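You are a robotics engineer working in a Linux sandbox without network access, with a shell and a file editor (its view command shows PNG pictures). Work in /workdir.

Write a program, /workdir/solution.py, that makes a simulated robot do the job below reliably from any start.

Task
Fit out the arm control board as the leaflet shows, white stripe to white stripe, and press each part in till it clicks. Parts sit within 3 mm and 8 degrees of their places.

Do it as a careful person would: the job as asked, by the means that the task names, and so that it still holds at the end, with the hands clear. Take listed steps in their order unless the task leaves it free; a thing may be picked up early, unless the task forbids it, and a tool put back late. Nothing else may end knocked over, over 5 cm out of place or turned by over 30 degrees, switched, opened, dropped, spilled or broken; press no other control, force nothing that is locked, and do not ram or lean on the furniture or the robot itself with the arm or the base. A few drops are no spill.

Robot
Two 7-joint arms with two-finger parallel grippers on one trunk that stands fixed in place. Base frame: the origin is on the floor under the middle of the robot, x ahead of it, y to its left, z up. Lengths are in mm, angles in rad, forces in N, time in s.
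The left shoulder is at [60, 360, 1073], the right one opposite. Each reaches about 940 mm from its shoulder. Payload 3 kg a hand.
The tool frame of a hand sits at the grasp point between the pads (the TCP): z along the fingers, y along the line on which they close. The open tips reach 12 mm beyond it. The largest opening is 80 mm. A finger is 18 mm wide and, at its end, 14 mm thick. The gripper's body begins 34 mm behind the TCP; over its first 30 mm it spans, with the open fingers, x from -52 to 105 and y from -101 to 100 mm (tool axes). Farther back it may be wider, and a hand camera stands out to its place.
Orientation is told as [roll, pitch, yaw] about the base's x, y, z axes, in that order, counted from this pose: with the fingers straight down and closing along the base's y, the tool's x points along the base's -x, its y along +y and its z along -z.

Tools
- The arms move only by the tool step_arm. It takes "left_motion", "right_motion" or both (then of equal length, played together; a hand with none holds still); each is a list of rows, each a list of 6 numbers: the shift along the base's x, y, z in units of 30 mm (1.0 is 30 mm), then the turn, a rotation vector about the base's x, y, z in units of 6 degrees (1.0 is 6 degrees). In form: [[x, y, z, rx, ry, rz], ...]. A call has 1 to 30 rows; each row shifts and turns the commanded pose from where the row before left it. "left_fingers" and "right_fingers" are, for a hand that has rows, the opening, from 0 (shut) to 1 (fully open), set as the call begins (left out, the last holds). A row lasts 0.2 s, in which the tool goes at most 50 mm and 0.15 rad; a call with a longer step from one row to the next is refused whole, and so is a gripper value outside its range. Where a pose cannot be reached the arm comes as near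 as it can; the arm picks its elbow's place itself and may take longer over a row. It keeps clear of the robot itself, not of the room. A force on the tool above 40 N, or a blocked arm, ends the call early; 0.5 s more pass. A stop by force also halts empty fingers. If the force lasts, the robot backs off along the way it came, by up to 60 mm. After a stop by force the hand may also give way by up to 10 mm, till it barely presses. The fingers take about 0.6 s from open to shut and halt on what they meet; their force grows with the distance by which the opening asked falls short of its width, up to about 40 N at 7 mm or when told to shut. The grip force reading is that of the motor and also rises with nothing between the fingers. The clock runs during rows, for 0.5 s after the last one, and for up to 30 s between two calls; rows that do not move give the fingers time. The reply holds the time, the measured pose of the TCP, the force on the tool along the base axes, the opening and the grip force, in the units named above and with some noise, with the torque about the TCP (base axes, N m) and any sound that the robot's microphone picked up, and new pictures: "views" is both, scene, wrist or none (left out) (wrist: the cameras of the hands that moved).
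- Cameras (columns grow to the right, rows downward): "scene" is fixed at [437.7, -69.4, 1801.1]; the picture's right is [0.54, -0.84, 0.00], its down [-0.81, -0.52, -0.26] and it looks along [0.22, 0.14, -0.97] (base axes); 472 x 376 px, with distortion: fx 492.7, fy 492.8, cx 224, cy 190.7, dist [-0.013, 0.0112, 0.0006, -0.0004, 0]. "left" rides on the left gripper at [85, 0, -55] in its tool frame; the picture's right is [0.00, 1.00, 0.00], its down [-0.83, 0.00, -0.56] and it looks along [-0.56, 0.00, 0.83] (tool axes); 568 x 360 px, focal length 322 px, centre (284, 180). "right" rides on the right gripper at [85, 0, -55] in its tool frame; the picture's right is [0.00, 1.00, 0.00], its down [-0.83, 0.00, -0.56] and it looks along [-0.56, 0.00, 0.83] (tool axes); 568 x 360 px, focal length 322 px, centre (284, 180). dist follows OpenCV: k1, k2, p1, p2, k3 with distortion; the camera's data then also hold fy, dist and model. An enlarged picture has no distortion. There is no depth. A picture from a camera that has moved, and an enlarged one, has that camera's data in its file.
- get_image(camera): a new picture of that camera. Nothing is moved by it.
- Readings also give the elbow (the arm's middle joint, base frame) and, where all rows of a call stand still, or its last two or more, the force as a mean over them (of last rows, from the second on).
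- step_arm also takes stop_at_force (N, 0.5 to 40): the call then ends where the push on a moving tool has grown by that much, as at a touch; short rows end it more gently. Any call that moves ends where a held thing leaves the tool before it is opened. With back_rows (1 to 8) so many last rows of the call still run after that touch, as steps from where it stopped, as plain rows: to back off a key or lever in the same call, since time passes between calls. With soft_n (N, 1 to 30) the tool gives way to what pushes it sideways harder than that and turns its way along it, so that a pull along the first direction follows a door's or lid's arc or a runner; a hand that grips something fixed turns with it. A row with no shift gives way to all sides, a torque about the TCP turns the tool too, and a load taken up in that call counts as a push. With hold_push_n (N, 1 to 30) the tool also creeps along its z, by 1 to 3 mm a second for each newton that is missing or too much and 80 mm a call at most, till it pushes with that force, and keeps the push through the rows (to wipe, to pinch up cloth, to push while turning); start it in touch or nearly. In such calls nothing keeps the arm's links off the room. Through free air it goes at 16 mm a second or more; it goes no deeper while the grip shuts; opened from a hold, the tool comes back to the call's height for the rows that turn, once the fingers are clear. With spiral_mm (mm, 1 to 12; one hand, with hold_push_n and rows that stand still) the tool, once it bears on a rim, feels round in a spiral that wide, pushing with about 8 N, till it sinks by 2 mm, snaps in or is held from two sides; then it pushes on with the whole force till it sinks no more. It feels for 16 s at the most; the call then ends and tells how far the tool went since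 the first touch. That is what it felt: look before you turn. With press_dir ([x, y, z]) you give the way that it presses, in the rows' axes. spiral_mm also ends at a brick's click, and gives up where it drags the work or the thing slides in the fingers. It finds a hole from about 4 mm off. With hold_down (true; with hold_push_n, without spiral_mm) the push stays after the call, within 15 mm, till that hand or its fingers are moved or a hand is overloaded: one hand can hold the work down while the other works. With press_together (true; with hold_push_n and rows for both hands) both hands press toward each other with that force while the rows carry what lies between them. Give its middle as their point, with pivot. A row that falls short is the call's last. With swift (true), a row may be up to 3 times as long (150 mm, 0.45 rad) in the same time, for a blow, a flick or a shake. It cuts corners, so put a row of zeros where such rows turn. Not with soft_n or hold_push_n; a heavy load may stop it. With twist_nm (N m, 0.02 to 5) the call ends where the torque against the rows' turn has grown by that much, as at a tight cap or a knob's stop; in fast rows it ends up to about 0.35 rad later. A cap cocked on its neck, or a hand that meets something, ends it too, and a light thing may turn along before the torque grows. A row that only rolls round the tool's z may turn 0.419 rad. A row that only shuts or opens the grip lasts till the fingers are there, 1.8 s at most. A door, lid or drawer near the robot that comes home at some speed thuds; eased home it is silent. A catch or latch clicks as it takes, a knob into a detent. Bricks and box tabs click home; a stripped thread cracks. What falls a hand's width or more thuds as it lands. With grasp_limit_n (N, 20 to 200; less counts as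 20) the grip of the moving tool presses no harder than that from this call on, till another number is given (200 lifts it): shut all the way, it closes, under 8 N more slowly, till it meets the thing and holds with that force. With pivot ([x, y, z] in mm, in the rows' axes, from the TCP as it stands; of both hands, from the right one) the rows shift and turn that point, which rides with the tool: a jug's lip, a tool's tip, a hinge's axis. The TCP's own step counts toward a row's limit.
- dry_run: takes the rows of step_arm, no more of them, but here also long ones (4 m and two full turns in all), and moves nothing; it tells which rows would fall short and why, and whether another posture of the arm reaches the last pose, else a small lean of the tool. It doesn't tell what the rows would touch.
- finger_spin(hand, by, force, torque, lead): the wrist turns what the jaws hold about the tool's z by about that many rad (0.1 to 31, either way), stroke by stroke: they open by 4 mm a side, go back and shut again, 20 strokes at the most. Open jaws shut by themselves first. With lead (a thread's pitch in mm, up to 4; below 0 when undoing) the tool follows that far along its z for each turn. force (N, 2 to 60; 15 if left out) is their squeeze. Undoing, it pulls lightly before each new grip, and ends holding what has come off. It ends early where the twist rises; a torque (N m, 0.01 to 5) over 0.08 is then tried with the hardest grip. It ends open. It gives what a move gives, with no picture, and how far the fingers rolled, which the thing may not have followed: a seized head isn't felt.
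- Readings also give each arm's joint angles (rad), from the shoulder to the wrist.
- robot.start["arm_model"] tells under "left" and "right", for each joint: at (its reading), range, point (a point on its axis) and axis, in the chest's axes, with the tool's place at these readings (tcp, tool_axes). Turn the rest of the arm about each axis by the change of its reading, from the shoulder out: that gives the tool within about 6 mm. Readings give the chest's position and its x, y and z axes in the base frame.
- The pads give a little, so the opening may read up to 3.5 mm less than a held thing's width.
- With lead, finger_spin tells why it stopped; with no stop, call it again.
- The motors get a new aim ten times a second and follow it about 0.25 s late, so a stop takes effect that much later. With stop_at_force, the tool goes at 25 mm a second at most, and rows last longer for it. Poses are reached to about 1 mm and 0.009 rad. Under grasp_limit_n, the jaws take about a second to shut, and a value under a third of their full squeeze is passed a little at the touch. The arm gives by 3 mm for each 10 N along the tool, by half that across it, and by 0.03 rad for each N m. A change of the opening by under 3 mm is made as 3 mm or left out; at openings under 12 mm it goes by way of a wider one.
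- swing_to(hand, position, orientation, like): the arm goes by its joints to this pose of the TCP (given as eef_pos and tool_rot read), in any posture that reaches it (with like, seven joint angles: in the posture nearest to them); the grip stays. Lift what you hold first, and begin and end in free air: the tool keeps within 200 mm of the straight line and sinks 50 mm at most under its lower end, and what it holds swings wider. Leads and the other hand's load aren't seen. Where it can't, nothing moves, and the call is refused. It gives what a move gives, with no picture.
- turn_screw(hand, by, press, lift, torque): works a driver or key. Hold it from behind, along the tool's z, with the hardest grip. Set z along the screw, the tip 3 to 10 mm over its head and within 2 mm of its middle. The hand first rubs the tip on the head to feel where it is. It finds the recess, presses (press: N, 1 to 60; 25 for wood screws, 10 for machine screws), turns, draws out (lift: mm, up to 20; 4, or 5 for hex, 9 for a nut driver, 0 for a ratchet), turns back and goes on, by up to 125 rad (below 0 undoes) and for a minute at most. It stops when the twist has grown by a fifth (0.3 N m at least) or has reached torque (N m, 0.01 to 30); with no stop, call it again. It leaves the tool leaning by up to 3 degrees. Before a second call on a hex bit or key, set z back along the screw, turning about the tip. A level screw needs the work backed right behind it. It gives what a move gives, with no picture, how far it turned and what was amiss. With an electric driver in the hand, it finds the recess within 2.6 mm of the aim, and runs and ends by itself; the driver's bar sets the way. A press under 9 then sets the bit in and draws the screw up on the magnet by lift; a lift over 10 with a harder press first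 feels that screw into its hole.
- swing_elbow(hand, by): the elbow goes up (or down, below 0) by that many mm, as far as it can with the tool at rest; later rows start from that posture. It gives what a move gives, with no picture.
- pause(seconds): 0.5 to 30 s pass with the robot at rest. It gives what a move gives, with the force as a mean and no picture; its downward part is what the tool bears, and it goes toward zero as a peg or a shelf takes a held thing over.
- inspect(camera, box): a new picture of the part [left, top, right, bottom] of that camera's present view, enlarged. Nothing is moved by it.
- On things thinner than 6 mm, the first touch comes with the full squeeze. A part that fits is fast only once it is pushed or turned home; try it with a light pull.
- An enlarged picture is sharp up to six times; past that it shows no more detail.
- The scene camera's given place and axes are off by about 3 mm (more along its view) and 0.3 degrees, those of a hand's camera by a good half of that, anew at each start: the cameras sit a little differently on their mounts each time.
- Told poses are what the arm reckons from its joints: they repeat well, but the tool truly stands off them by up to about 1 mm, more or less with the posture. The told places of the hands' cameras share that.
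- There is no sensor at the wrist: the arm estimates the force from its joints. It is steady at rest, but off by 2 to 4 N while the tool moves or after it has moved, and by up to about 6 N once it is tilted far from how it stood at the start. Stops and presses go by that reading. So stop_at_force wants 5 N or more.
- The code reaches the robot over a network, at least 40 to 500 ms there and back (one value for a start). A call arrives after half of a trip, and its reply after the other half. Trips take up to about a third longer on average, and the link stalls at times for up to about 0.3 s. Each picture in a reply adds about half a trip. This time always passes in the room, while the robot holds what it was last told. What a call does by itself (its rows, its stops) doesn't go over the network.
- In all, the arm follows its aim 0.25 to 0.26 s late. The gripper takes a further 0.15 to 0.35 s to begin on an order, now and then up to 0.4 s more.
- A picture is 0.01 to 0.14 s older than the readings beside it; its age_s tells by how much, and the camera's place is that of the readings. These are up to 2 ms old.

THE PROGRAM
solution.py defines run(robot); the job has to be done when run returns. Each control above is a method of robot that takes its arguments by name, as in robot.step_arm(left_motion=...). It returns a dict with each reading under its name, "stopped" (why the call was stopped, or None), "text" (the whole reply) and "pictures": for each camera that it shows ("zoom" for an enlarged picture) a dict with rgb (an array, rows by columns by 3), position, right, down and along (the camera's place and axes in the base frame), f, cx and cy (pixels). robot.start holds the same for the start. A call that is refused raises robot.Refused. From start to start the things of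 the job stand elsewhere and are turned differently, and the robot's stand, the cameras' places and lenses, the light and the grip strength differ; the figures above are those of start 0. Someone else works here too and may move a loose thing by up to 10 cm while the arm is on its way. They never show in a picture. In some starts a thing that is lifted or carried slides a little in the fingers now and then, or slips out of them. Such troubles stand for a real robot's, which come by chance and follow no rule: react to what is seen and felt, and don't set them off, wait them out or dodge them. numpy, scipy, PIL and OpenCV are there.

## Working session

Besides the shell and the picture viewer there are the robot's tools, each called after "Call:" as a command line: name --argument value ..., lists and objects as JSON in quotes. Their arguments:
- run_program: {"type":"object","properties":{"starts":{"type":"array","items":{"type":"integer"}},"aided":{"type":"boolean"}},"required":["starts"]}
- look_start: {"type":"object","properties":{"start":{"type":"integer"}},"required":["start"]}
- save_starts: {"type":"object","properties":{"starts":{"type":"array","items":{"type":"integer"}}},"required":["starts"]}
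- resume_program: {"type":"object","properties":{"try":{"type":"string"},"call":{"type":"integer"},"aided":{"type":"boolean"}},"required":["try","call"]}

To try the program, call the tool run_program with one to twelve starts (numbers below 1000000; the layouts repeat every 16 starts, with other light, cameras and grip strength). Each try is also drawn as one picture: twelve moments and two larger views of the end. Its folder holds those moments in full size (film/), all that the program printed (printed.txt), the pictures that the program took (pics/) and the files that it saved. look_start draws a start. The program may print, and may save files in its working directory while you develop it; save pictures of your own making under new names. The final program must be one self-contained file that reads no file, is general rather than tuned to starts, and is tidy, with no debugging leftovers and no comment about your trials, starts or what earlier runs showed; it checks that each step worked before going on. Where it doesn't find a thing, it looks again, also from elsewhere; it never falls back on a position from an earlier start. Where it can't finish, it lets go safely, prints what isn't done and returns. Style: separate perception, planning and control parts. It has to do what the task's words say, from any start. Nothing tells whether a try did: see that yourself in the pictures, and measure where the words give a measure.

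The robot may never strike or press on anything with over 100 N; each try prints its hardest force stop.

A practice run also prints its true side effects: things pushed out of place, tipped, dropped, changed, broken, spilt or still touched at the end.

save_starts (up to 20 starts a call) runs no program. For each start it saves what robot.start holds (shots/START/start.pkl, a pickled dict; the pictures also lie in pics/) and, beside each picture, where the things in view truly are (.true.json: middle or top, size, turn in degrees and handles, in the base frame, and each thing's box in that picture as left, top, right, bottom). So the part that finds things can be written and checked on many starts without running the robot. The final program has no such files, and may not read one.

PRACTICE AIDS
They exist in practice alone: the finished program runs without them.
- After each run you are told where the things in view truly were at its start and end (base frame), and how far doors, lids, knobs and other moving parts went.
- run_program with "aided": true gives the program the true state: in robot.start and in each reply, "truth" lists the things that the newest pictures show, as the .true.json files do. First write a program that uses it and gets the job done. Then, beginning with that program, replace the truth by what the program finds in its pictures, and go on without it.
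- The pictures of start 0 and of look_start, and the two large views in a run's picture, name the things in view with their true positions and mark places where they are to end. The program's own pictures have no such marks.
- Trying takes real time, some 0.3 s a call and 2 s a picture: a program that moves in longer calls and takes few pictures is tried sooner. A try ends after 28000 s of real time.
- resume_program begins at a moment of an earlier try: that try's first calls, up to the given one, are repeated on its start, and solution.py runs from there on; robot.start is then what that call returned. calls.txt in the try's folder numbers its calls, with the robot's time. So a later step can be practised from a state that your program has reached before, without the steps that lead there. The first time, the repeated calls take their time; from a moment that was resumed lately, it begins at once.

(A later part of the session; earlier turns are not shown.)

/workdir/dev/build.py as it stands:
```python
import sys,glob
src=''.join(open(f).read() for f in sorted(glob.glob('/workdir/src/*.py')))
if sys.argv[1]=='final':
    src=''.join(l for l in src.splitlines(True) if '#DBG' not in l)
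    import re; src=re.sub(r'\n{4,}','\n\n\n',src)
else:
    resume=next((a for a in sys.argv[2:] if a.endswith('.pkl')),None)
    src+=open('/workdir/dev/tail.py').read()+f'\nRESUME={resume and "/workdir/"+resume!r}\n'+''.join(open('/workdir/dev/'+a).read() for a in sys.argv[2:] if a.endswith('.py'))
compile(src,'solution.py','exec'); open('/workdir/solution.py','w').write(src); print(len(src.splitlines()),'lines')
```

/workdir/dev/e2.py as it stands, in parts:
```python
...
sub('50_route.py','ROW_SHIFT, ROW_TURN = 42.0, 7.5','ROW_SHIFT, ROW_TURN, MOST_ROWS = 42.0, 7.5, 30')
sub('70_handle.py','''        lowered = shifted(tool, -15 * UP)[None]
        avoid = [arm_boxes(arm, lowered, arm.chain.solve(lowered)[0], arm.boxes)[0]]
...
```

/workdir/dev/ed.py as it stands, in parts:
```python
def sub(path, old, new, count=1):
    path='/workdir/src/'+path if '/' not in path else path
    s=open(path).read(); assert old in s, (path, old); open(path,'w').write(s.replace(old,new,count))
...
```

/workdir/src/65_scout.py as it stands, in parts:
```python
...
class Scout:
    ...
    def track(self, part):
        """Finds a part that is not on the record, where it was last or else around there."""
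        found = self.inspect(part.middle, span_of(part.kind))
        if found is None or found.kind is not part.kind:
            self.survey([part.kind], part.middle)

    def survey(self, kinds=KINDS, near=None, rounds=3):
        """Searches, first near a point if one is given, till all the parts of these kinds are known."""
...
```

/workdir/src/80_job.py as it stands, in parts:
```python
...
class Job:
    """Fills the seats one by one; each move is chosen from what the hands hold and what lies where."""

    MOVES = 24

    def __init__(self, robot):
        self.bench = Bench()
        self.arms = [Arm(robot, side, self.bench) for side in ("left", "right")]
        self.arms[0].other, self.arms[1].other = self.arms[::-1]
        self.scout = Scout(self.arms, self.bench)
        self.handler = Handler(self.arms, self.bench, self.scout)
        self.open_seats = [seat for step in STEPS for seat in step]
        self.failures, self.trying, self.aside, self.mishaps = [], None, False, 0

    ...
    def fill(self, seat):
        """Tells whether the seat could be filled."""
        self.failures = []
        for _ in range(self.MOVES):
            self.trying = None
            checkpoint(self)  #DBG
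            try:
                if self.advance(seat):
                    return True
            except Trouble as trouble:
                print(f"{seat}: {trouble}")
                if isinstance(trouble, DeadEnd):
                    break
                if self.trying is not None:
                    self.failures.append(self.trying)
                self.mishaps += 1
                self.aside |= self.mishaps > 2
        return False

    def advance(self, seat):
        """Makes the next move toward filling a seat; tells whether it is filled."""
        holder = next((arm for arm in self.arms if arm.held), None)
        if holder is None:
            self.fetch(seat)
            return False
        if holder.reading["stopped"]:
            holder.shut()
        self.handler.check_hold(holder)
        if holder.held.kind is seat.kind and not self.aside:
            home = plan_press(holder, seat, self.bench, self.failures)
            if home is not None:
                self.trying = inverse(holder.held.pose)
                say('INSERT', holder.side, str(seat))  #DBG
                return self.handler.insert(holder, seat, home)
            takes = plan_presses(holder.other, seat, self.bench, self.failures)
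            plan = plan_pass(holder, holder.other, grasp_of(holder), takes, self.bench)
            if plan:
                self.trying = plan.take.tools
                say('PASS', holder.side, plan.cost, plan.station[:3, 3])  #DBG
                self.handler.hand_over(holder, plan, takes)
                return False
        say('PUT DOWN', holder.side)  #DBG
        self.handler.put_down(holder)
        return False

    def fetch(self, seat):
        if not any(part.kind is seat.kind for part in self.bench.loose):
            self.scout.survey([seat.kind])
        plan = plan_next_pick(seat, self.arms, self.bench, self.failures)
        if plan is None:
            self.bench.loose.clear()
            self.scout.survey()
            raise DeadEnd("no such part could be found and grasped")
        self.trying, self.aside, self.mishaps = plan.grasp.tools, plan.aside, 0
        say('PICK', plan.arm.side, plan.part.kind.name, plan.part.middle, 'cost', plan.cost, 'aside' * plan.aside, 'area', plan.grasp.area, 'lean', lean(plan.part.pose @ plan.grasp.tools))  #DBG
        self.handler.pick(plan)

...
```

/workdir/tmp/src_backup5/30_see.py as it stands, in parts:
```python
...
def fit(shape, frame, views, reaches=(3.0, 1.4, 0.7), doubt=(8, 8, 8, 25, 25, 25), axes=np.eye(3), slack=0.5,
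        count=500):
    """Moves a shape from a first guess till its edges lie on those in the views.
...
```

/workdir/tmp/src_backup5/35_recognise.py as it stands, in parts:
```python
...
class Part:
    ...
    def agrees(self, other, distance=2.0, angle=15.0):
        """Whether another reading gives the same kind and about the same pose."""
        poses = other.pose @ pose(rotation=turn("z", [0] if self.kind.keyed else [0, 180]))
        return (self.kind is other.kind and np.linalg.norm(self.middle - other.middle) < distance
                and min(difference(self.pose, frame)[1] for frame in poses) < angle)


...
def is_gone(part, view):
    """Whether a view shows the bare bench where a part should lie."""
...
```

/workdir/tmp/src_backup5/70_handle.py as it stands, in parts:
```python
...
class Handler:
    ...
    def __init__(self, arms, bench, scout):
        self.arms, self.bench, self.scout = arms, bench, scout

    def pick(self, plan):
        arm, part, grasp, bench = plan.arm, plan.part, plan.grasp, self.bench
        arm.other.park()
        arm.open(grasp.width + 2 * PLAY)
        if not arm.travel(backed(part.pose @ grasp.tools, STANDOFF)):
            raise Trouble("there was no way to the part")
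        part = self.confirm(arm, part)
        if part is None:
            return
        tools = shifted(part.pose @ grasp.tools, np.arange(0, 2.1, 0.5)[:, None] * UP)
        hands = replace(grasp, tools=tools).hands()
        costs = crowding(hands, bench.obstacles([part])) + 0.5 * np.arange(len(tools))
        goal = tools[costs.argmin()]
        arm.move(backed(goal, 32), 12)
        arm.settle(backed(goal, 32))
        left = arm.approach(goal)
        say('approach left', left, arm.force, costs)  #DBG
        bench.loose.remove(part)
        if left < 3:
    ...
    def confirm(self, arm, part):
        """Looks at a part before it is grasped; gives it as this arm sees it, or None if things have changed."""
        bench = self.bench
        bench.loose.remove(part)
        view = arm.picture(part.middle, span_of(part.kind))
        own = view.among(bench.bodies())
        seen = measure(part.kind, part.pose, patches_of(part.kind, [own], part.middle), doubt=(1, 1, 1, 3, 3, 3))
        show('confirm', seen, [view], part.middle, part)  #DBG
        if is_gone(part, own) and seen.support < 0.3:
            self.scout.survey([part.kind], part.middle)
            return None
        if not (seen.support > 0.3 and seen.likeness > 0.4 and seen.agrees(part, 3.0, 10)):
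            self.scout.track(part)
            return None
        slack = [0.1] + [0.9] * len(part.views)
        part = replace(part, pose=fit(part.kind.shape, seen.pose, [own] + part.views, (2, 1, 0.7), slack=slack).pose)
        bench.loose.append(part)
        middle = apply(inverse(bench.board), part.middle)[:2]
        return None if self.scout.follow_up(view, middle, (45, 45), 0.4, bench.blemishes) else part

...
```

```bash
cd /workdir; cat src/40_bench.py src/57_plan.py; grep -n "15 A" runs/037_start57/log.txt | head -30 | cut -c1-220; ls runs/037_start57/dbg | tail -5
```

```text
@dataclass
class Bench:
    """What is known of the work place."""
    board: np.ndarray = None
    leaflet: np.ndarray = None
    loose: list = field(default_factory=list)
    fitted: list = field(default_factory=list)
    blemishes: list = field(default_factory=list)

    def fixtures(self):
        if self.board is None:
            return Boxes.from_limits([(250, 1500, -900, 900, 0, 850), (680, 1500, -900, 900, 0, 1020)])
        neighbours = [(x, 450, side * y, side * 900, MAT_TOP, top)
                      for side in (-1, 1) for x, y, top in ((-250, 425, 60), (220, 460, 260))]
        limits = [TABLE_LIMITS, MAT_LIMITS, PLATE_LIMITS, np.add(CIRCUIT_LIMITS, (0, 0, 0, 0, PLATE_TOP, 0.5)),
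                  (430, 900, -900, 900, -100, 900), *FOAM_PADS, *neighbours, *(limits for _, limits in sockets())]
        if self.leaflet is None:
            frame = self.board @ pose((130, 0, TABLE_TOP), turn("y", LEAFLET_LEAN))
            leaflet = Boxes.from_limits([np.multiply(LEAFLET_LIMITS, (1, 1, 1.8, 1.8, 1, 1))]).placed(frame)
        else:
            leaflet = Boxes.from_limits([np.add(LEAFLET_LIMITS, (-4, 0, -6, 6, 0, 6))]).placed(self.leaflet)
        return Boxes.join([Boxes.from_limits(limits).placed(self.board), leaflet])

    def parts(self, without=()):
        return [part for part in self.loose + self.fitted if part not in without]

    def obstacles(self, without=()):
        return Boxes.join([self.fixtures()] + [part.boxes for part in self.parts(without)])

    def screens(self):
        """The fixed things that stand up from the table."""
        known = ((BOARD, self.board), (PADS, self.board), (LEAFLET, self.leaflet))
        return [body for body in known if body[1] is not None]

    def ground(self):
        return [] if self.board is None else [(GROUND, self.board)]

    def bodies(self, without=()):
        return [part.body for part in self.parts(without)]

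    def rested(self, part):
        """The part, raised by as much as it was measured to reach into the surface on which it lies."""
        corners = apply(inverse(self.board) @ part.pose, part.kind.shape.corners)[:, None] - SURFACES.centre
        over = (np.abs(corners) < SURFACES.half - 2)[..., :2].all(2)
        depths = (SURFACES.half - corners)[over, 2]
        return part.moved(pose(UP * depths[depths < 3.5].max(initial=0)))

    def lies_free(self, part):
        """Whether a part lies along the middle of a foam pad, with no other near it."""
        place = apply(inverse(self.board), part.middle)
        alone = all(gaps(part.boxes, other.boxes, 30).min() > 25 for other in self.loose if other is not part)
        return alone and abs(abs(place[1]) - PAD_MIDDLE) < 20 and -140 < place[0] < 80

    def missing(self):
        """The kinds of which fewer parts are known than the board takes."""
        known = [part.kind for part in self.parts()]
        needed = [seat.kind for step in STEPS for seat in step]
        return [kind for kind in KINDS if known.count(kind) < needed.count(kind)]

    def unfinished(self):
        """The kinds of which not all parts are fitted."""
        return replace(self, loose=[]).missing()

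    def identify(self, views, point):
        """The part that some views show at a point; a missing one may be faint, but must not be part of a known one."""
        part = recognise(views, point, self.unfinished())
        if part and part.support > 0.5:
            return part
        faint = recognise(views, point, self.missing(), bonus=0.8)
        apart = faint and all(gaps(faint.boxes, other.boxes, 1).min() > -3 for other in self.parts())
        return best_of([faint, part or faint]) if apart and faint.support > 0.5 else part


RESERVE = 1.2


def openness(points, sides, bodies):
    """For each side, the share of the points that the bodies do not hide from there."""
    origins, rays = np.repeat(points, len(sides), 0), np.tile(sides, (len(points), 1))
    hidden = np.zeros(len(rays), bool)
    for shape, frame in bodies:
        hidden |= shape.cast(apply(inverse(frame), origins), rays @ frame[:3, :3])[0] < 250
    return 1 - hidden.reshape(len(points), -1).mean(0)


def novelty(target, sides, eyes):
    """For each side, the sine of its angle with the nearest line of sight that was used already."""
    return np.linalg.norm(np.cross(sides[:, None], unit(np.array(eyes) - target)), axis=2).min(1)


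def remoteness(tools, tool):
    """How far each of some poses lies from one pose; four degrees count as a millimetre."""
    cosine = ((tools[:, :3, :3] * tool[:3, :3]).sum((1, 2)) - 1) / 2
    return np.linalg.norm(tools[:, :3, 3] - tool[:3, 3], axis=1) + np.degrees(np.arccos(cosine.clip(-1, 1))) / 4


def shunning(grasps, failures):
    """The grasps, at a higher cost where they are like those that failed."""
    return grasps.charged(sum((1.5 * (remoteness(grasps.tools, tool) < 7) for tool in failures), 0.0))


def grasp_of(arm):
    """The grasp in which an arm holds its part, as one row."""
    tool, grasps = inverse(arm.held.pose), grasps_of(arm.held.kind)
    off = remoteness(grasps.tools, tool) + (np.abs(grasps.width - arm.opening - GIVE) - 2).clip(0)
    grasp = replace(grasps[[off.argmin()]], tools=tool[None])
    return grasp if off.min() < 6 else replace(grasp, width=np.array([arm.opening + GIVE]), lever=np.array([99.0]))


def plan_presses(arm, seat, bench, failures):
    """The grasps with which an arm can fill a seat."""
    poses = shifted(seat.poses(bench.board), -RESERVE * UP)
    return pressing_grasps(arm, shunning(grasps_of(seat.kind), failures), poses, bench.obstacles())


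def plan_press(arm, seat, bench, failures):
    """The pose in which an arm can press the part that it holds into a seat; None if its grasp does not allow it."""
    grasp, best = shunning(grasp_of(arm), failures), (9.0, None)
    for frame in seat.poses(bench.board):
        usable = pressing_grasps(arm, grasp, [shifted(frame, 0.3 * UP)], bench.obstacles())
        if len(usable) and usable.cost[0] < best[0]:
            best = usable.cost[0], frame
    return best[1]


@dataclass
class Fetch:
    """A part to pick up, and how; aside tells that it is only to be laid elsewhere."""
    arm: "Arm"
    part: Part
    grasp: Grasps
    cost: float
    aside: bool = False


def is_pinned(part, bench):
    """Whether another loose part lies over this one."""
    raised = part.kind.boxes.placed(shifted(part.pose, np.arange(0, 40, 4)[:, None] * UP))
    clear = [gaps(raised, other.boxes, 1).min(1) for other in bench.loose if other is not part]
    return any(gap.min() < min(gap[0], 0) - 2 for gap in clear)


def plan_fetch(seat, parts, arms, bench, failures, ceiling):
    """The best way to pick up one of these parts so that it gets to the seat with one hand-over at most."""
    presses = {arm: plan_presses(arm, seat, bench, failures) for arm in arms}
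    grasps = shunning(grasps_of(seat.kind), failures)
    options = [(arm, part, picking_grasps(arm, part, grasps, bench.obstacles([part])))
               for part in parts if not is_pinned(part, bench) for arm in arms]
    options = sorted((option for option in options if len(option[2])), key=lambda option: option[2].cost[0])
    plan = None
    for arm, part, picks in options:
        _, ours, theirs = np.intersect1d(picks.number, presses[arm].number, return_indices=True)
        direct = picks[ours].charged(presses[arm].cost[theirs])
        if len(direct) and direct.cost[0] < ceiling:
            plan, ceiling = Fetch(arm, part, direct[0], direct.cost[0]), direct.cost[0]
    for arm, part, picks in options:
        if ceiling > 3.5 and len(presses[arm.other]):
            passing = plan_pass(arm, arm.other, picks, presses[arm.other], bench, ceiling - 0.5)
            if passing and passing.cost + 0.5 < ceiling:
                plan, ceiling = Fetch(arm, part, passing.give, passing.cost + 0.5), passing.cost + 0.5
    return plan


def plan_removal(parts, arms, bench, failures, ceiling, leeway=0):
    """The best way to pick up the first of these parts that can be picked up at all, to lay it elsewhere."""
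    for part in parts:
        if is_pinned(part, bench):
            continue
        obstacles, plans = bench.obstacles([part]).grown(-leeway), []
        for grasps, arm in itertools.product((grasps_of(part.kind), pinches_of(part)), arms):
            picks = picking_grasps(arm, part, shunning(grasps, failures), obstacles)
            if len(picks) and picks.cost[0] < ceiling:
                plans.append(Fetch(arm, part, picks[0], picks.cost[0], aside=True))
        if plans:
            return min(plans, key=lambda plan: plan.cost)
    return None


def plan_clearing(parts, arms, bench, failures):
    """Any way to pick up one of these parts, at need with fingers that may brush the things around it."""
    return next(filter(None, (plan_removal(parts, arms, bench, failures, 30, leeway) for leeway in range(4))), None)


def parts_near(parts, bench, reach):
    """The other loose parts that come within reach of these and do not lie free, nearest first."""
    boxes = Boxes.join([part.boxes for part in parts])
    apart = {other: gaps(other.boxes, boxes, reach).min() for other in bench.loose if other not in parts}
    return sorted((other for other in apart if apart[other] < reach and not bench.lies_free(other)), key=apart.get)


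def plan_next_pick(seat, arms, bench, failures):
    """What to pick up next for a seat: its part, or what blocks or may hide it; None if nothing can be."""
    seated = Part(seat.kind, seat.poses(bench.board)[0])
    on_board = [part for part in parts_near([seated], bench, 25) if part.middle[2] > bench.board[2, 3]]
    if on_board:
        return plan_clearing(on_board + parts_near(on_board, bench, 60), arms, bench, failures)
    parts = [part for part in bench.loose if part.kind is seat.kind]
    if not parts:
        covers = [part for part in bench.loose if part.kind is FAN and not bench.lies_free(part)]
        return plan_clearing(covers, arms, bench, failures)
    for ceiling in (7, 14):
        plan = (plan_fetch(seat, parts, arms, bench, failures, ceiling)
                or plan_removal([part for part in parts if not bench.lies_free(part)], arms, bench, failures, ceiling)
                or plan_removal(parts_near(parts, bench, 4 * ceiling), arms, bench, failures, ceiling))
        if plan:
            return plan
    return plan_clearing(parts_near([seated], bench, 100) + parts, arms, bench, failures)


def plan_lift(arm, obstacles):
    """Two poses by which an arm lifts what it has just grasped, with the least rubbing on the things around."""
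    tool, obstacles = arm.aim, obstacles.near(arm.aim[:3, 3], 250)
    sideways = directions(range(0, 360, 45), (0,))
    ways = []
    for nudge, way in itertools.product([0 * UP, *(4 * sideways), *(9 * sideways)], (UP, -tool[:3, 2])):
        first = shifted(tool, nudge + 1.5 * UP)
        probes = shifted(first, np.array([0, 3, 6, 10, 15, 21, 28, 36])[:, None] * way)
        rubbing = (-gaps(arm.boxes.placed(probes), obstacles, 1).min(1) - 1).clip(0).max()
        ways.append((rubbing + 0.15 * np.linalg.norm(nudge), first, shifted(first, STANDOFF * way)))
    return min(ways, key=lambda way: way[0])[1:]


def wiggle(tool, centre):
    """Rows of poses that work a part round a small circle and twist it to and fro, to find the mouth of its socket."""
    angles = np.linspace(0, 3 * np.pi, 13)[1:]
    shifts = 2.5 * np.column_stack([np.cos(angles), np.sin(angles), 0 * angles])
    twists = turn("z", 2 * np.sin(angles * 4 / 3))
    return np.concatenate([pose(centre + shifts - twists @ centre, twists) @ tool, tool[None]])


def plan_put_down(arm, bench):
    """Tool poses, best first, at which the held part lies about flat on a free spot that both arms reach."""
    shape, held = arm.held.body
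    spots = apply(bench.board, [(x, y, FOAM_TOP) for x in range(-115, 70, 20) for y in pair(PAD_MIDDLE)])
    reach = np.max([np.linalg.norm((spots - each.chain.points[0])[:, :2], axis=1) for each in (arm, arm.other)], 0)
    room = np.min([np.linalg.norm(spots - part.middle, axis=1) - part.kind.shape.radius for part in bench.loose]
                  + [np.full(len(spots), 200)], 0) - shape.radius
    costs = (reach - 600).clip(0) / 80 + (60 - room).clip(0) / 8
    spots, costs = spots[np.argsort(costs)[:6]], np.sort(costs)[:6]
    leans = np.array(list(itertools.product(range(-45, 46, 5), repeat=2)))
    rotations = Rotation.from_euler("XY", leans, degrees=True).as_matrix() @ DOWNWARD
    middle = apply(held, shape.middle)
    lowest = np.vstack([apply(held, shape.corners), finger_shape(round(arm.opening + 10)).corners]) - middle
    heights = -(lowest @ rotations[:, 2].T).min(0)
    tumble = heights / 2.5 + (lean(rotations) / 40) ** 2
    tools, total = [], []
    for index, yaw in itertools.product(np.argsort(tumble)[[0, 3, 10]], range(0, 360, 30)):
        rotation = turn("z", yaw) @ rotations[index]
        tools.append(pose(spots + (heights[index] + 0.5) * UP - rotation @ middle, rotation))
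        total.append(costs + tumble[index])
    tools, obstacles = np.concatenate(tools), bench.obstacles()
    total = (np.concatenate(total) + strain(arm, tools, obstacles) + 0.002 * remoteness(tools, arm.tool)
             + crowding(hand_boxes(arm.opening + 10).placed(shifted(tools, 1.5 * UP)), obstacles))
    return tools[np.argsort(total)[:np.isfinite(total).sum()]]
38:[147 220s] inspect 2 15 A fuse [ 623.1 -193.5  750.4] sc 2043 sup 0.71 like 0.82 riv 0.65  | true blade fu [ 0.1 -0.5  1.4] tilt 85/85
516:[1437 2107s] PICK right 15 A fuse [ 623.1 -193.5  750.4] cost 2.30 aside area 30.00 lean 0.00
517:[1441 2110s] confirm 1 15 A fuse [ 622.7 -193.7  750.1] sc 120 sup 0.62 like 0.35 riv 0.00 moved [-0.5 -0.2 -0.3] 1deg | true blade fu [-0.3 -0.7  1.1] tilt 85/85
518:[1447 2116s] inspect 2 15 A fuse [ 622.4 -193.5  749.8] sc 2558 sup 0.75 like 0.90 riv 0.30  | true blade fu [-0.6 -0.5  0.8] tilt 85/85
519:[1447 2118s] PICK right 15 A fuse [ 622.4 -193.5  749.8] cost 2.37 aside area 30.00 lean 0.00
520:[1450 2122s] confirm 1 15 A fuse [ 622.5 -193.5  749.8] sc -46 sup 0.58 like 0.28 riv 0.00 moved [0.1 0.  0. ] 1deg | true blade fu [-0.5 -0.5  0.8] tilt 85/85
521:[1456 2128s] inspect 2 15 A fuse [ 622.2 -193.4  749.9] sc 2556 sup 0.75 like 0.90 riv 0.29  | true blade fu [-0.8 -0.4  0.9] tilt 85/85
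522:[1456 2130s] PICK right 15 A fuse [ 622.2 -193.4  749.9] cost 2.41 aside area 30.00 lean 0.00
523:[1459 2133s] confirm 1 15 A fuse [ 622.3 -193.4  749.8] sc 100 sup 0.61 like 0.33 riv 0.00 moved [ 0.1 -0.  -0.1] 1deg | true blade fu [-0.7 -0.4  0.8] tilt 85/85
524:[1465 2139s] inspect 2 15 A fuse [ 622.2 -193.7  749.9] sc 2415 sup 0.75 like 0.89 riv 0.31  | true blade fu [-0.8 -0.7  0.9] tilt 86/85
525:[1465 2141s] PICK right 15 A fuse [ 622.2 -193.7  749.9] cost 2.25 aside area 30.00 lean 0.00
526:[1468 2144s] confirm 1 15 A fuse [ 622.4 -193.6  750. ] sc 73 sup 0.60 like 0.33 riv 0.00 moved [0.1 0.1 0.1] 1deg | true blade fu [-0.6 -0.6  1. ] tilt 85/85
527:[1474 2149s] inspect 2 15 A fuse [ 622.6 -193.7  749.6] sc 2445 sup 0.76 like 0.91 riv 0.31  | true blade fu [-0.4 -0.7  0.6] tilt 86/85
528:[1474 2151s] PICK right 15 A fuse [ 622.6 -193.7  749.6] cost 2.24 aside area 30.00 lean 0.00
529:[1477 2154s] confirm 1 15 A fuse [ 622.5 -193.6  749.7] sc 56 sup 0.60 like 0.32 riv 0.00 moved [-0.1  0.1  0.1] 1deg | true blade fu [-0.5 -0.6  0.7] tilt 85/85
530:[1483 2159s] inspect 2 15 A fuse [ 622.3 -193.7  749.7] sc 2440 sup 0.76 like 0.91 riv 0.39  | true blade fu [-0.7 -0.7  0.7] tilt 86/85
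531:[1483 2162s] PICK right 15 A fuse [ 622.3 -193.7  749.7] cost 2.31 aside area 30.00 lean 0.00
532:[1486 2166s] confirm 1 15 A fuse [ 622.5 -193.4  750. ] sc 69 sup 0.60 like 0.31 riv 0.00 moved [0.2 0.3 0.2] 1deg | true blade fu [-0.5 -0.4  1. ] tilt 85/85
533:[1492 2171s] inspect 2 15 A fuse [ 622.3 -193.7  749.8] sc 2444 sup 0.76 like 0.90 riv 0.32  | true blade fu [-0.7 -0.7  0.8] tilt 86/85
534:[1492 2174s] PICK right 15 A fuse [ 622.3 -193.7  749.8] cost 2.23 aside area 30.00 lean 0.00
535:[1495 2176s] confirm 1 15 A fuse [ 622.6 -193.5  749.9] sc 205 sup 0.63 like 0.37 riv 0.00 moved [0.3 0.2 0.1] 1deg | true blade fu [-0.4 -0.5  0.9] tilt 85/85
536:[1501 2182s] inspect 2 15 A fuse [ 622.4 -193.6  749.6] sc 2439 sup 0.77 like 0.90 riv 0.29  | true blade fu [-0.6 -0.6  0.6] tilt 86/85
537:[1501 2185s] PICK right 15 A fuse [ 622.4 -193.6  749.6] cost 2.28 aside area 30.00 lean 0.00
538:[1504 2187s] confirm 1 15 A fuse [ 622.4 -193.5  749.7] sc 120 sup 0.61 like 0.34 riv 0.00 moved [0.  0.1 0.1] 1deg | true blade fu [-0.6 -0.5  0.7] tilt 85/85
539:[1510 2193s] inspect 2 15 A fuse [ 622.4 -193.7  749.5] sc 2420 sup 0.76 like 0.90 riv 0.30  | true blade fu [-0.6 -0.7  0.5] tilt 86/85
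540:[1510 2195s] PICK right 15 A fuse [ 622.4 -193.7  749.5] cost 2.24 aside area 30.00 lean 0.00
541:[1513 2197s] confirm 1 15 A fuse [ 622.5 -193.6  749.5] sc 140 sup 0.62 like 0.35 riv 0.00 moved [0.1 0.  0. ] 1deg | true blade fu [-0.5 -0.6  0.5] tilt 85/85
542:[1519 2203s] inspect 2 15 A fuse [ 622.2 -193.6  749.7] sc 2442 sup 0.76 like 0.91 riv 0.31  | true blade fu [-0.8 -0.6  0.7] tilt 86/85
543:[1519 2207s] PICK right 15 A fuse [ 622.2 -193.6  749.7] cost 2.25 aside area 30.00 lean 0.00
544:[1522 2209s] confirm 1 15 A fuse [ 622.5 -193.7  749.7] sc -44 sup 0.58 like 0.28 riv 0.00 moved [ 0.3 -0.1  0.1] 1deg | true blade fu [-0.5 -0.7  0.7] tilt 85/85
1861_inspect.jpg
1864_confirm.jpg
1870_inspect.jpg
final.jpg
final.pkl
```

View /workdir/runs/037_start57/dbg/1864_confirm.jpg

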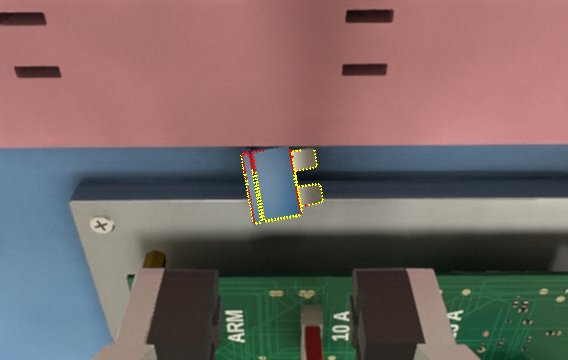

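```bash
cd /workdir; cat src/35_recognise.py
```

```text
def mingled_colours():
    """For a surface of each colour, how readily other colours show on it: print, holes, shade."""
    table = np.eye(OTHER + 1, dtype=np.float32)
    table[LACQUER, [WHITE, BLACK, MOSS, GOLD, GREEN]] = 0.6, 0.4, 0.4, 0.2, 0.2
    table[FOAM, BLACK] = 0.15
    table[HOLLOW] = table[BLACK] + table[LACQUER]
    table[PRINT] = 0.6
    table[OTHER, [SILVER, BLACK, TABLE, LACQUER]] = 1, 1, 1, 0.5
    return table


MINGLED = mingled_colours()


class Patch:
    """A flat grid of points in a view; at each, the log odds of every colour against what is known to be there."""

    def __init__(self, view, frame, half_size, step):
        self.view, self.frame, self.step = view, frame, step
        across, down = np.meshgrid(*(np.arange(-n, n + 1) * step for n in np.round(np.divide(half_size, step))))
        self.points = apply(frame, np.stack([across, down, 0 * down], -1))
        self.rays = unit(self.points - view.eye)
        depth, colour = view.cast(self.rays.reshape(-1, 3), view.screens + view.ground)
        self.depth = np.where(view.shows(self.points), depth.reshape(down.shape), 0)
        spread = 2 * round(1.8 / step) + 1
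        expected = cv2.dilate(MINGLED[colour.reshape(down.shape)], np.ones((spread, spread)))
        self.suits = colour_table()[shade_of(view.sample(self.points, step))]
        self.odds = np.log((self.suits + 0.04) / ((self.suits * expected).max(2, keepdims=True) + 0.04))
        self.odds[self.depth < np.linalg.norm(self.points - view.eye, axis=2) - 30] = 0

    @staticmethod
    def facing(view, point, radius, step):
        sight = unit(point - view.eye)
        right = unit(np.cross(view.camera[:3, 1], sight))
        return Patch(view, pose(point, np.column_stack([right, np.cross(sight, right), sight])), (radius, radius), step)

    def favouring(self, bonus):
        """The patch with better odds for all colours: that brings out a part that lies on things of its own colours."""
        patch = copy.copy(self)
        patch.odds = self.odds + np.float32(bonus) * (self.depth > 0)[..., None]
        return patch

    def covered(self, shape, frame):
        """Rows, columns and colours of the grid points at which a shape at this pose would be seen."""
        eye, sight = apply(inverse(frame), self.view.eye), apply(frame, shape.middle) - self.view.eye
        rows, columns = np.nonzero(self.rays @ sight > np.sqrt(max(sight @ sight - shape.radius ** 2, 0)))
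        depth, colours, _ = shape.cast(eye, self.rays[rows, columns] @ frame[:3, :3])
        seen = depth < np.minimum(self.depth[rows, columns] + 1.5, 1e4)
        return rows[seen], columns[seen], colours[seen]


class Gallery:
    """Small pictures of a kind of part from all sides, one layer for each of its colours."""

    HALF, SHIFT, ROLLS, SIDES = 11, 8, 36, 300

    def __init__(self, shape):
        self.step = shape.radius / (self.HALF - 0.2)
        self.colours = np.unique(shape.colours[:-1])
        height, angle = np.linspace(-1, 1, 2 * self.SIDES + 1)[1::2], np.arange(self.SIDES) * np.pi * (3 - 5 ** 0.5)
        sights = np.column_stack([np.cos(angle), np.sin(angle), height / np.sqrt(1 - height ** 2)])
        sights = unit(sights)
        rights = unit(np.cross(sights, UP))
        self.axes = np.stack([rights, np.cross(sights, rights), sights], -1)
        ticks = np.arange(-self.HALF, self.HALF + 1)
        self.inside = np.hypot(*np.meshgrid(ticks, ticks)) <= self.HALF
        cells = np.stack(np.meshgrid(ticks, ticks), -1)[self.inside]
        spots = (cells[:, None] + np.array([(-1, -3), (3, -1), (1, 3), (-3, 1)]) / 8).reshape(-1, 2) * self.step
        layers = []
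        for axes in np.array_split(self.axes, 30):
            origins = shape.middle + spots @ np.swapaxes(axes[..., :2], 1, 2) - 100 * axes[:, None, :, 2]
            seen = shape.cast(origins.reshape(-1, 3), np.repeat(axes[..., 2], len(spots), 0))[1]
            layers.append((seen.reshape(len(axes), -1, 4, 1) == self.colours).mean(2, dtype=np.float32))
        self.pictures = np.concatenate(layers).reshape(self.SIDES, -1)
        self.area = self.pictures.sum(1).max()

    def bound(self, patch):
        """A score that no match in the patch exceeds."""
        near = np.linalg.norm(patch.points - patch.frame[:3, 3], axis=2) < (self.HALF + self.SHIFT) * self.step
        odds = np.sort(patch.odds[near][:, self.colours].max(1).clip(0))
        return odds[-int(self.area * (self.step / patch.step) ** 2):].sum() * patch.step ** 2

    def match(self, patch):
        """For each roll and side: the rotation of the part, its best score, and where its middle then appears."""
        odds = cv2.GaussianBlur(patch.odds[..., self.colours], (0, 0), 0.4 * self.step / patch.step)
        ticks = np.arange(-self.HALF - self.SHIFT, self.HALF + self.SHIFT + 1)
        grid = np.stack(np.meshgrid(ticks, ticks), -1) * self.step
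        shifts = grid[self.HALF:-self.HALF, self.HALF:-self.HALF]
        tried = np.linalg.norm(shifts, axis=2) <= (self.SHIFT + 0.01) * self.step
        rows, columns = (a[:, None] + b for a, b in zip(np.nonzero(tried), np.nonzero(self.inside)))
        windows = rows * len(ticks) + columns
        rolls = turn("z", np.arange(self.ROLLS) * 360 / self.ROLLS)
        scores, places = [], []
        for roll in rolls:
            pixels = (grid @ roll[:2, :2].T / patch.step + len(odds) // 2).astype(np.float32)
            turned = cv2.remap(odds, pixels, None, cv2.INTER_LINEAR).reshape(len(ticks) ** 2, -1)
            table = turned.take(windows, 0).reshape(len(windows), -1) @ self.pictures.T
            scores.append(table.max(0) * self.step ** 2)
            places.append(apply(patch.frame, shifts[tried][table.argmax(0)] @ roll[:, :2].T))
        rotations = (patch.frame[:3, :3] @ rolls)[:, None] @ np.swapaxes(self.axes, 1, 2)
        return rotations, np.array(scores), np.array(places)

    def nearest(self, patch, rotations):
        """Roll and side under which a patch shows the part at each of these rotations."""
        local = patch.frame[:3, :3].T @ rotations
        side = (local[..., 2, :] @ self.axes[..., 2].T).argmax(-1)
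        right = (local @ self.axes[side][..., :1])[..., 0]
        roll = np.round(np.arctan2(right[..., 1], right[..., 0]) / (2 * np.pi) * self.ROLLS).astype(int)
        return roll % self.ROLLS, side


@cache
def gallery(kind):
    return Gallery(kind.shape)


def guesses(kind, patches, count=5):
    """Rough poses of a part in some patches, each with its score, best first."""
    matches = [gallery(kind).match(patch) for patch in patches]
    rotations = matches[0][0].reshape(-1, 3, 3)
    cells = [gallery(kind).nearest(patch, rotations) for patch in patches]
    total = sum(scores[cell] for (_, scores, _), cell in zip(matches, cells))
    found = []
    for _ in range(count):
        best = total.argmax()
        normal, pull = 0.002 * np.eye(3), 0.002 * patches[0].frame[:3, 3]
        for patch, (_, _, places), (roll, side) in zip(patches, matches, cells):
            ray = unit(places[roll[best], side[best]] - patch.view.eye)
            across = np.eye(3) - np.outer(ray, ray)
            normal, pull = normal + across, pull + across @ patch.view.eye
        middle = np.linalg.solve(normal, pull)
        found.append((total[best], pose(middle - rotations[best] @ kind.shape.middle, rotations[best])))
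        total[(rotations * rotations[best]).sum((1, 2)) > 1 + 2 * np.cos(np.radians(35))] = -np.inf
    return found


@dataclass(eq=False)
class Part:
    """A part with its pose; the rest tells how well the views bore that out, and how near another reading came."""
    kind: Kind
    pose: np.ndarray
    score: float = 0.0
    support: float = 0.0
    likeness: float = 0.0
    rival: float = 0.0
    views: list = field(default_factory=list)

    @property
    def middle(self):
        return apply(self.pose, self.kind.shape.middle)

    @property
    def boxes(self):
        return self.kind.boxes.placed(self.pose)

    @property
    def body(self):
        return self.kind.shape, self.pose

    @property
    def plausible(self):
        return self.support > 0.38 and self.likeness > 0.45 and self.score > 100 * len(self.views)

    @property
    def certain(self):
        return self.plausible and self.support > 0.5 and self.rival < 0.93

    def moved(self, frame):
        return replace(self, pose=frame @ self.pose)

    def agrees(self, other, distance=2.0, angle=15.0):
        """Whether another reading gives the same kind and about the same pose."""
        poses = other.pose @ pose(rotation=turn("z", [0] if self.kind.keyed else [0, 180]))
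        return (self.kind is other.kind and np.linalg.norm(self.middle - other.middle) < distance
                and min(difference(self.pose, frame)[1] for frame in poses) < angle)


def patches_of(kind, views, point):
    return [Patch.facing(view, point, *((90, 1.2) if kind is FAN else (44, 0.55))) for view in views]


def sinking(shape, frame, ground):
    """How deep a shape at this pose would reach into the ground."""
    corners = apply(frame, shape.corners)
    lowest = corners[corners[:, 2].argmin()]
    depths = [body.cast(apply(inverse(place), lowest + 40 * UP), -place[2:3, :3])[0][0] for body, place in ground]
    return max(40 - min(depths, default=40), 0)


def measure(kind, guess, patches, **options):
    """Fits a part to the edges in some patches, and scores it by edges and colours."""
    views = [patch.view for patch in patches]
    fitted = fit(kind.shape, guess, views, **options)
    score, area, alike = 6 * (fitted.found - 0.35 * fitted.asked), 0.0, 0.0
    for patch, shift in zip(patches, fitted.shifts):
        cells = patch.covered(kind.shape, shifted(fitted.pose, shift))
        score += patch.odds[cells].sum() * patch.step ** 2
        alike += patch.suits[cells].sum() * patch.step ** 2
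        area += len(cells[0]) * patch.step ** 2
    score -= 0.05 * abs(score) * max(sinking(kind.shape, fitted.pose, views[0].ground) - 1, 0)
    kept = [view.among([]) for view in views]
    return Part(kind, fitted.pose, score, fitted.support, alike / max(area, 1), views=kept)


def lookalikes(part, patches):
    """Poses in which a part looks much the same: turned over, or slid along a line of sight or by one pin."""
    kind, middle = part.kind, part.kind.shape.middle
    turns = [turn("x", 180)] + [turn(axis, 180) for axis in "yz" if kind.keyed]
    if kind is RELAY:
        turns, middle = turns + [turn("z", 90), turn("x", 90), turn("x", -90)], kind.boxes.centre[0]
    elif kind in (MOTOR_PLUG, RED_FUSE, BLUE_FUSE):
        turns += [turn("y", 90), turn("y", -90)]
    poses = [part.pose @ pose(middle - rotation @ middle, rotation) for rotation in turns]
    slides = [3.4 * patch.frame[:3, 2] for patch in patches[:2] if patches[1:]]
    if GOLD in kind.shape.colours:
        slides.append(2.54 * part.pose[:3, 1])
    return poses + [shifted(part.pose, way) for slide in slides for way in pair(slide)]


def best_of(parts):
    return max(parts, key=lambda part: part.score, default=None)


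def contest(parts, patches, **options):
    """The best of some readings and of their lookalikes; patches gives the patches for a kind."""
    for _ in range(3):
        best = best_of(parts)
        shown = patches(best.kind)
        parts = parts + [measure(best.kind, guess, shown, **options) for guess in [best.pose] + lookalikes(best, shown)]
        if best_of(parts).score < 1.03 * best.score:
            break
    best = best_of(parts)
    rivals = [part.score for part in parts if not best.agrees(part, 4.0)]
    return replace(best, rival=max(rivals, default=0) / max(best.score, 1))


def recognise(views, point, kinds, bonus=0.0, **options):
    """The part of one of these kinds that best explains the views around a point; None if none does."""
    sized = cache(lambda large: patches_of(FAN if large else None, views, point))

    def patches(kind):
        return sized(kind is FAN)

    favoured = {kind: [patch.favouring(bonus) for patch in patches(kind)] for kind in kinds}
    bounds = {kind: sum(gallery(kind).bound(patch) for patch in favoured[kind]) for kind in kinds}
    rough = []
    for kind in sorted(kinds, key=bounds.get, reverse=True):
        if bounds[kind] > max([100] + [0.9 * score for score, _, _ in rough]):
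            rough += [(score, kind, guess) for score, guess in guesses(kind, favoured[kind])]
    rough = sorted(rough, key=lambda entry: -entry[0])[:8]
    parts = [measure(kind, guess, patches(kind), reaches=(*((8, 3.5) if kind is FAN else (3,)), 1.5, 0.8), **options)
             for score, kind, guess in rough if score > max(0.6 * rough[0][0], 50)]
    return contest(parts, patches, **options) if parts else None


def find_again(expected, views, slack):
    """A part that should be about where it is expected; another reading of it has to be clearly the better one."""
    kind = expected.kind
    patches = patches_of(kind, views, expected.middle)
    depth = 4 if views[1:] else 0.25
    options = dict(doubt=(4, 4, depth, 10, 10, 10), axes=patches[0].frame[:3, :3], slack=slack)
    part = measure(kind, expected.pose, patches, reaches=(4, 2, 1, 0.6), **options)
    rival = contest([part], lambda _: patches, **options)
    if rival.support < 0.5:
        rival = best_of([rival, recognise(views, expected.middle, [kind], **options) or rival])
    margin = 0.02 if rival.agrees(part, 8.0) else 0.12
    return rival if rival.score > part.score + margin * max(part.score, 1000) else part


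def is_gone(part, view):
    """Whether a view shows the bare bench where a part should lie."""
    if not view.shows(part.middle, 20):
        return False
    patch = Patch.facing(view, part.middle, part.kind.shape.radius + 2, 1.0)
    odds = patch.odds[patch.covered(*part.body)]
    return len(odds) > 50 and odds.mean() < -0.7


def strange_spots(view, board, middle, half_size, sought=()):
    """Points on the bench, with their strengths, where a view shows something that is not known to be there.

    The colours of the sought kinds count even where they might be mere print or shade.
    """
    patch = Patch(view, board @ pose((*middle, MAT_TOP + 11)), half_size, 1.2)
    local = apply(inverse(board), patch.points)
    on_bench = (local[..., 0] > -258) & (local[..., 0] < 175) & (np.abs(local[..., 1]) < 378)
    strange = patch.odds[..., BLACK:HOLLOW].max(2) > 1.7
    for kind in sought:
        strange |= patch.odds[..., kind.shape.colours[:-1]].max(2) > 0.55
    strange = cv2.morphologyEx((strange & on_bench).astype(np.uint8), cv2.MORPH_OPEN, np.ones((3, 3)))
    strength = cv2.GaussianBlur(strange.astype(np.float32), (0, 0), 5)
    peaks = (strength >= cv2.dilate(strength, np.ones((13, 13)))) & (strength > 0.1)
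    rays, plane = patch.rays[peaks], np.linalg.norm(patch.points[peaks] - view.eye, axis=1)
    depths = np.clip(patch.depth[peaks] + 9 / rays[:, 2], plane - 30, plane + 3)
    return list(zip(strength[peaks], view.eye + rays * depths[:, None]))


def registered(view, board):
    """The view with its camera shifted so that the board is seen where it is known to be."""
    view, screens = view.among([]), view.screens
    view.screens = [body for body in screens if body[0] is not BOARD]
    fitted = fit(BOARD, board, [view], reaches=(5.5, 2.5, 1.2, 0.7), doubt=(0.01,) * 6, slack=0.8, count=900)
    view.screens = screens
    if fitted.support > 0.3:
        view.camera = shifted(view.camera, -fitted.shifts[0])
    return view
```

```bash
cd /workdir/dev && cat > /tmp/e1.py <<'EOF'
from ed import sub
sub('70_handle.py', '''        self.arms, self.bench, self.scout = arms, bench, scout

    def pick''', '''        self.arms, self.bench, self.scout = arms, bench, scout
        self.doubts = []

    def pick''')
sub('70_handle.py', '''        if part is None:
            return
        tools = shifted''', '''        if part is None:
            return
        self.doubts.clear()
        tools = shifted''')
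sub('70_handle.py', '''        """Looks at a part before it is grasped; gives it as this arm sees it, or None if things have changed."""
''', '''        """Looks at a part before it is grasped; gives it as this arm sees it, or None if things may have changed.

        A part that was doubted and then found again on the same spot is not doubted twice.
        """
''')
sub('70_handle.py', '''        if is_gone(part, own) and seen.support < 0.3:
            self.scout.survey([part.kind], part.middle)
            return None
        if not (seen.support > 0.3 and seen.likeness > 0.4 and seen.agrees(part, 3.0, 10)):
            self.scout.track(part)
            return None
        slack = [0.1] + [0.9] * len(part.views)
        part = replace(part, pose=fit(part.kind.shape, seen.pose, [own] + part.views, (2, 1, 0.7), slack=slack).pose)
        bench.loose.append(part)
''', '''        if seen.support > (0.3 if seen.likeness > 0.4 else 0.52) and seen.agrees(part, 3.0, 10):
            views, slack = [own] + part.views, [0.1] + [0.9] * len(part.views)
            part = replace(part, pose=fit(part.kind.shape, seen.pose, views, (2, 1, 0.7), slack=slack).pose)
        elif all(np.linalg.norm(part.middle - point) > 6 for point in self.doubts):
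            self.doubts.append(part.middle)
            if seen.support < 0.3 and is_gone(part, own):
                self.scout.survey([part.kind], part.middle)
            else:
                self.scout.track(part)
            return None
        bench.loose.append(part)
''')
sub('80_job.py', '''    MOVES = 24
''', '''    # Moves for one try at a seat, and the effort after which a held part is laid down for a fresh grasp.
    MOVES, PATIENCE = 24, 9
''')
sub('80_job.py', '''self.failures, self.trying, self.aside, self.mishaps = [], None, False, 0''', '''self.failures, self.trying, self.aside, self.effort = [], None, False, 0''')
sub('80_job.py', '''                self.mishaps += 1
                self.aside |= self.mishaps > 2
''', '''                self.effort += 2
            self.effort += 1
''')
sub('80_job.py', '''        if holder.held.kind is seat.kind and not self.aside:''', '''        if holder.held.kind is seat.kind and not self.aside and self.effort <= self.PATIENCE:''')
sub('80_job.py', '''self.trying, self.aside, self.mishaps = plan.grasp.tools''', '''self.trying, self.aside, self.effort = plan.grasp.tools''')
EOF
PYTHONPATH=. python /tmp/e1.py; cat ed.py; grep -n "mishaps\|\.aside" ../src/* *.py | cut -c1-160; ls ../runs/037_start57/ck | sort -n | awk 'NR%4==0' | tr '\n' ' '; cat stop1.py; cat tail.py | head -80
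```

```text
def sub(path, old, new, count=1):
    path='/workdir/src/'+path if '/' not in path else path
    s=open(path).read(); assert old in s, (path, old); open(path,'w').write(s.replace(old,new,count))
def between(path, start, end, new):
    path='/workdir/src/'+path
    s=open(path).read(); a=s.index(start); b=s.index(end,a) if end else len(s); open(path,'w').write(s[:a]+new+s[b:])
../src/70_handle.py:38:            arm.shut(grasp_limit_n=GENTLE if plan.aside else FIRM)
../src/80_job.py:20:        self.failures, self.trying, self.aside, self.effort = [], None, False, 0
../src/80_job.py:60:        if holder.held.kind is seat.kind and not self.aside and self.effort <= self.PATIENCE:
../src/80_job.py:85:        self.trying, self.aside, self.effort = plan.grasp.tools, plan.aside, 0
../src/80_job.py:86:        say('PICK', plan.arm.side, plan.part.kind.name, plan.part.middle, 'cost', plan.cost, 'aside' * plan.aside, 'area', plan.grasp.area, 
drops.py:28:    return seed,run,i,P,apply(inverse(j.bench.board),part.middle),plan and plan.cost,plan and plan.aside
t2.py:14:pl=plan_next_pick(SEATS[12],job.arms,b,[]); print(pl and (pl.cost,pl.aside))
t2.py:27:    pl=plan_next_pick(SEATS[12],job.arms,b,[]); print(dz,pl and (pl.cost,pl.aside,pl.part.kind.name))
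x5.py:16:            print(d[-11:],m[1],m[3],m[4],m[5],m[6],'->',p and (p.part.kind.name,round(p.cost,2),p.aside,round(p.grasp.area,1)),flush=True)
v100.pkl v104.pkl v108.pkl v111.pkl v115.pkl v119.pkl v122.pkl v126.pkl v13.pkl v133.pkl v137.pkl v140.pkl v144.pkl v148.pkl v151.pkl v155.pkl v159.pkl v162.pkl v166.pkl v17.pkl v173.pkl v177.pkl v180.pkl v184.pkl v188.pkl v191.pkl v195.pkl v199.pkl v201.pkl v205.pkl v209.pkl v212.pkl v216.pkl v22.pkl v223.pkl v227.pkl v230.pkl v26.pkl v3.pkl v33.pkl v37.pkl v40.pkl v44.pkl v48.pkl v51.pkl v55.pkl v59.pkl v62.pkl v66.pkl v7.pkl v73.pkl v77.pkl v80.pkl v84.pkl v88.pkl v91.pkl v95.pkl v99.pkl 200.pkl 267.pkl 337.pkl 383.pkl 432.pkl 496.pkl 554.pkl 613.pkl 655.pkl 717.pkl 766.pkl 836.pkl 884.pkl 931.pkl 988.pkl 1050.pkl 1096.pkl 1159.pkl 1216.pkl 1267.pkl 1327.pkl 1375.pkl 1437.pkl 1474.pkl 1510.pkl 1546.pkl 1582.pkl 1618.pkl 1654.pkl 1690.pkl 1726.pkl 1762.pkl 1798.pkl 1834.pkl 
_fill=Job.fill
def _f(self,seat):
    r=_fill(self,seat); raise SystemExit
Job.fill=_f; Job.MOVES=6


# ---- development wrapper ----
import time as _time, pickle as _pickle, os as _os, io as _io, traceback as _tb, re as _re
np.set_printoptions(precision=1, suppress=True, linewidth=200)
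_S = dict(n=0, t0=_time.time(), truth=None, shown=0, tt=0.0, calltime=0.0)
import builtins as _b, resource as _res
_LOG = open('log.txt', 'a') if not globals().get('OFFLINE') else __import__('sys').stdout
def say(*a):
    _b.print(f"[{_S['n']} {_time.time()-_S['t0']:.0f}s]", *(f'{x:.2f}' if isinstance(x, (float, np.floating)) else x for x in a), flush=True, file=_LOG)
def print(*a, **k):
    _b.print(*a, **k)
    if _LOG is not __import__('sys').stdout: _b.print(*a, file=_LOG, flush=True)
def _final(job):
    try:
        b = job.bench.board[:3, 3]; arm = job.scout.aim(b, ABOVE, 260, ABOVE[:, 2] // 1)
        v = arm.picture(b, 235); x, y = np.meshgrid(np.arange(80, -80, -.4), np.arange(115, -115, -.4), indexing='ij')
        cv2.imwrite('dbg/final.jpg', cv2.remap(v.rgb[..., ::-1], v.project(apply(job.bench.board, np.stack([x, y, 0 * x + 12], -1))).astype(np.float32), None, cv2.INTER_CUBIC))
        _pickle.dump((job.bench.board, _S['truth']), open('dbg/final.pkl', 'wb'))
    except Exception as e: say('no final', e)
def _truth_off(part):
    T = [t for t in _S['truth'] or [] if max(t['size']) < 100]
    if not T: return ''
    t = min(T, key=lambda t: np.linalg.norm(t['centre'] - part.middle))
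    return f"| true {t['name'][:8]} {part.middle - t['centre']} tilt {np.degrees(np.arccos(part.pose[2,2].clip(-1,1))):.0f}/{t.get('tilt')}"
def show(tag, part, views, point, before=None):
    _S['shown'] += 1; ims = []
    for v in views:
        im = v.rgb[..., ::-1].copy()
        if part is not None:
            s = Scan(v, part.kind.shape, part.pose, .7, 4000)
            if len(s.index):
                t = s.match(part.pose, np.zeros(3), 1.5 * s.step)[2]
                for (u, w), q in zip(v.project(s.points), t):
                    if 0 <= u < im.shape[1] and 0 <= w < im.shape[0]: cv2.circle(im, (int(u*16), int(w*16)), 10, (0,255,255) if q > .4 else (0,0,255), -1, cv2.LINE_8, 4)
        ims.append(im)
    _os.makedirs('dbg', exist_ok=True); cv2.imwrite(f"dbg/{_S['n']:04d}_{tag}.jpg", np.hstack(ims), [cv2.IMWRITE_JPEG_QUALITY, 85])
    if part is None: return say(tag, 'none at', point)
    d = '' if before is None else f'moved {part.middle - before.middle} {difference(part.pose, before.pose)[1]:.0f}deg'
    say(tag, len(views), part.kind.name[:10], part.middle, f'sc {part.score:.0f} sup {part.support:.2f} like {part.likeness:.2f} riv {part.rival:.2f}', d, _truth_off(part))
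_NAMED = {**{'k%d' % i: k for i, k in enumerate(KINDS)}, **{'s%d' % i: s for i, s in enumerate(sum(STEPS, []))}, 'BOARD': BOARD, 'PADS': PADS, 'GROUND': GROUND, 'LEAFLET': LEAFLET}
_SAVED = {}
class _P(_pickle.Pickler):
    def persistent_id(s, o):
        for n, x in _NAMED.items():
            if o is x: return n
        if isinstance(o, _Robot): return 'robot'
        if isinstance(o, View):
            if id(o) not in _SAVED:
                name = _os.path.abspath(f'ck/v{len(_SAVED)}.pkl'); _SAVED[id(o)] = (name, o)
                _pickle.dump(dict(rgb=cv2.imencode('.png', o.rgb)[1], f=o.focal, cx=o.centre[0]+.5, cy=o.centre[1]+.5, camera=o.camera, gains=o.gains, screens=[(next((n for n, x in _NAMED.items() if sh is x or sh is getattr(x, 'shape', None)), None), fr) for sh, fr in o.screens], ground=[fr for _, fr in o.ground]), open(name, 'wb'))
            return 'view:' + _SAVED[id(o)][0]
        if isinstance(o, type) and globals().get(o.__name__) is o: return 'cls:' + o.__name__
class _U(_pickle.Unpickler):
    def persistent_load(s, n):
        if n == 'robot': return _S.get('robot')
        if n.startswith('cls:'): return globals()[n[4:]]
        if n.startswith('view:'):
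            d = _pickle.load(open(n[5:], 'rb')); d['rgb'] = cv2.imdecode(d['rgb'], 1)
            return View(d, d['camera'], d['gains'], [(getattr(_NAMED[k], 'shape', _NAMED[k]), fr) for k, fr in d['screens'] if k], [(GROUND, fr) for fr in d['ground']])
        return _NAMED[n]
def _plain(o, skip=()): return {k: v for k, v in vars(o).items() if k not in skip}
def checkpoint(job):
    _os.makedirs('ck', exist_ok=True)
    pp = lambda p: p and dict(vars(p))
    st = dict(board=job.bench.board, leaflet=job.bench.leaflet, loose=[pp(p) for p in job.bench.loose], fitted=[pp(p) for p in job.bench.fitted],
              arms=[dict(_plain(a, ('robot', 'bench', 'other', 'chain', 'held', 'lens', 'reading')), held=pp(a.held)) for a in job.arms],
              reading={k: v for k, v in job.arms[0].reading.items() if k != 'pictures'}, job=_plain(job, ('bench', 'arms', 'scout', 'handler')), start=_S['start'], n=_S['n'])
    with open(f"ck/{_S['n']}.pkl", 'wb') as f: _P(f).dump(st)
def restore(path, robot):
    st = _U(open(path, 'rb')).load(); robot.start = _S['start'] = st['start']; job = Job(robot); b = job.bench
    b.board, b.leaflet, b.loose, b.fitted = st['board'], st['leaflet'], [Part(**p) for p in st['loose']], [Part(**p) for p in st['fitted']]
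    for a, d in zip(job.arms, st['arms']): d.pop('rest', 0); vars(a).update(d); a.held = d['held'] and Part(**d['held']); a.reading = st['reading']
    vars(job).update(st['job']); _S['n'] = 0; say('restored', path)
    return job
class _Robot:
    def __init__(s, r): s.r = r; s.start = r.start; s.Refused = r.Refused
    def __getattr__(s, n):
        def f(**k):
            t = _time.time(); r = getattr(s.r, n)(**k); _S['n'] += 1; _S['calltime'] += _time.time() - t
```

```bash
cd /workdir && OPENBLAS_NUM_THREADS=1 python dev/build.py dev stop1.py runs/037_start57/ck/1437.pkl; sed -n 1435,1440p runs/037_start57/calls.txt | cut -c1-150; ls runs | tail -8
```

```text
2607 lines
1435 2778.5 s step_arm
1436 2781.4 s step_arm
1437 2781.8 s inspect
1438 2786.3 s step_arm
1439 2786.7 s dry_run
1440 2788.1 s step_arm
035_start80
036_start50
037_start54
037_start55
037_start56
037_start57
037_start58
037_start62
```

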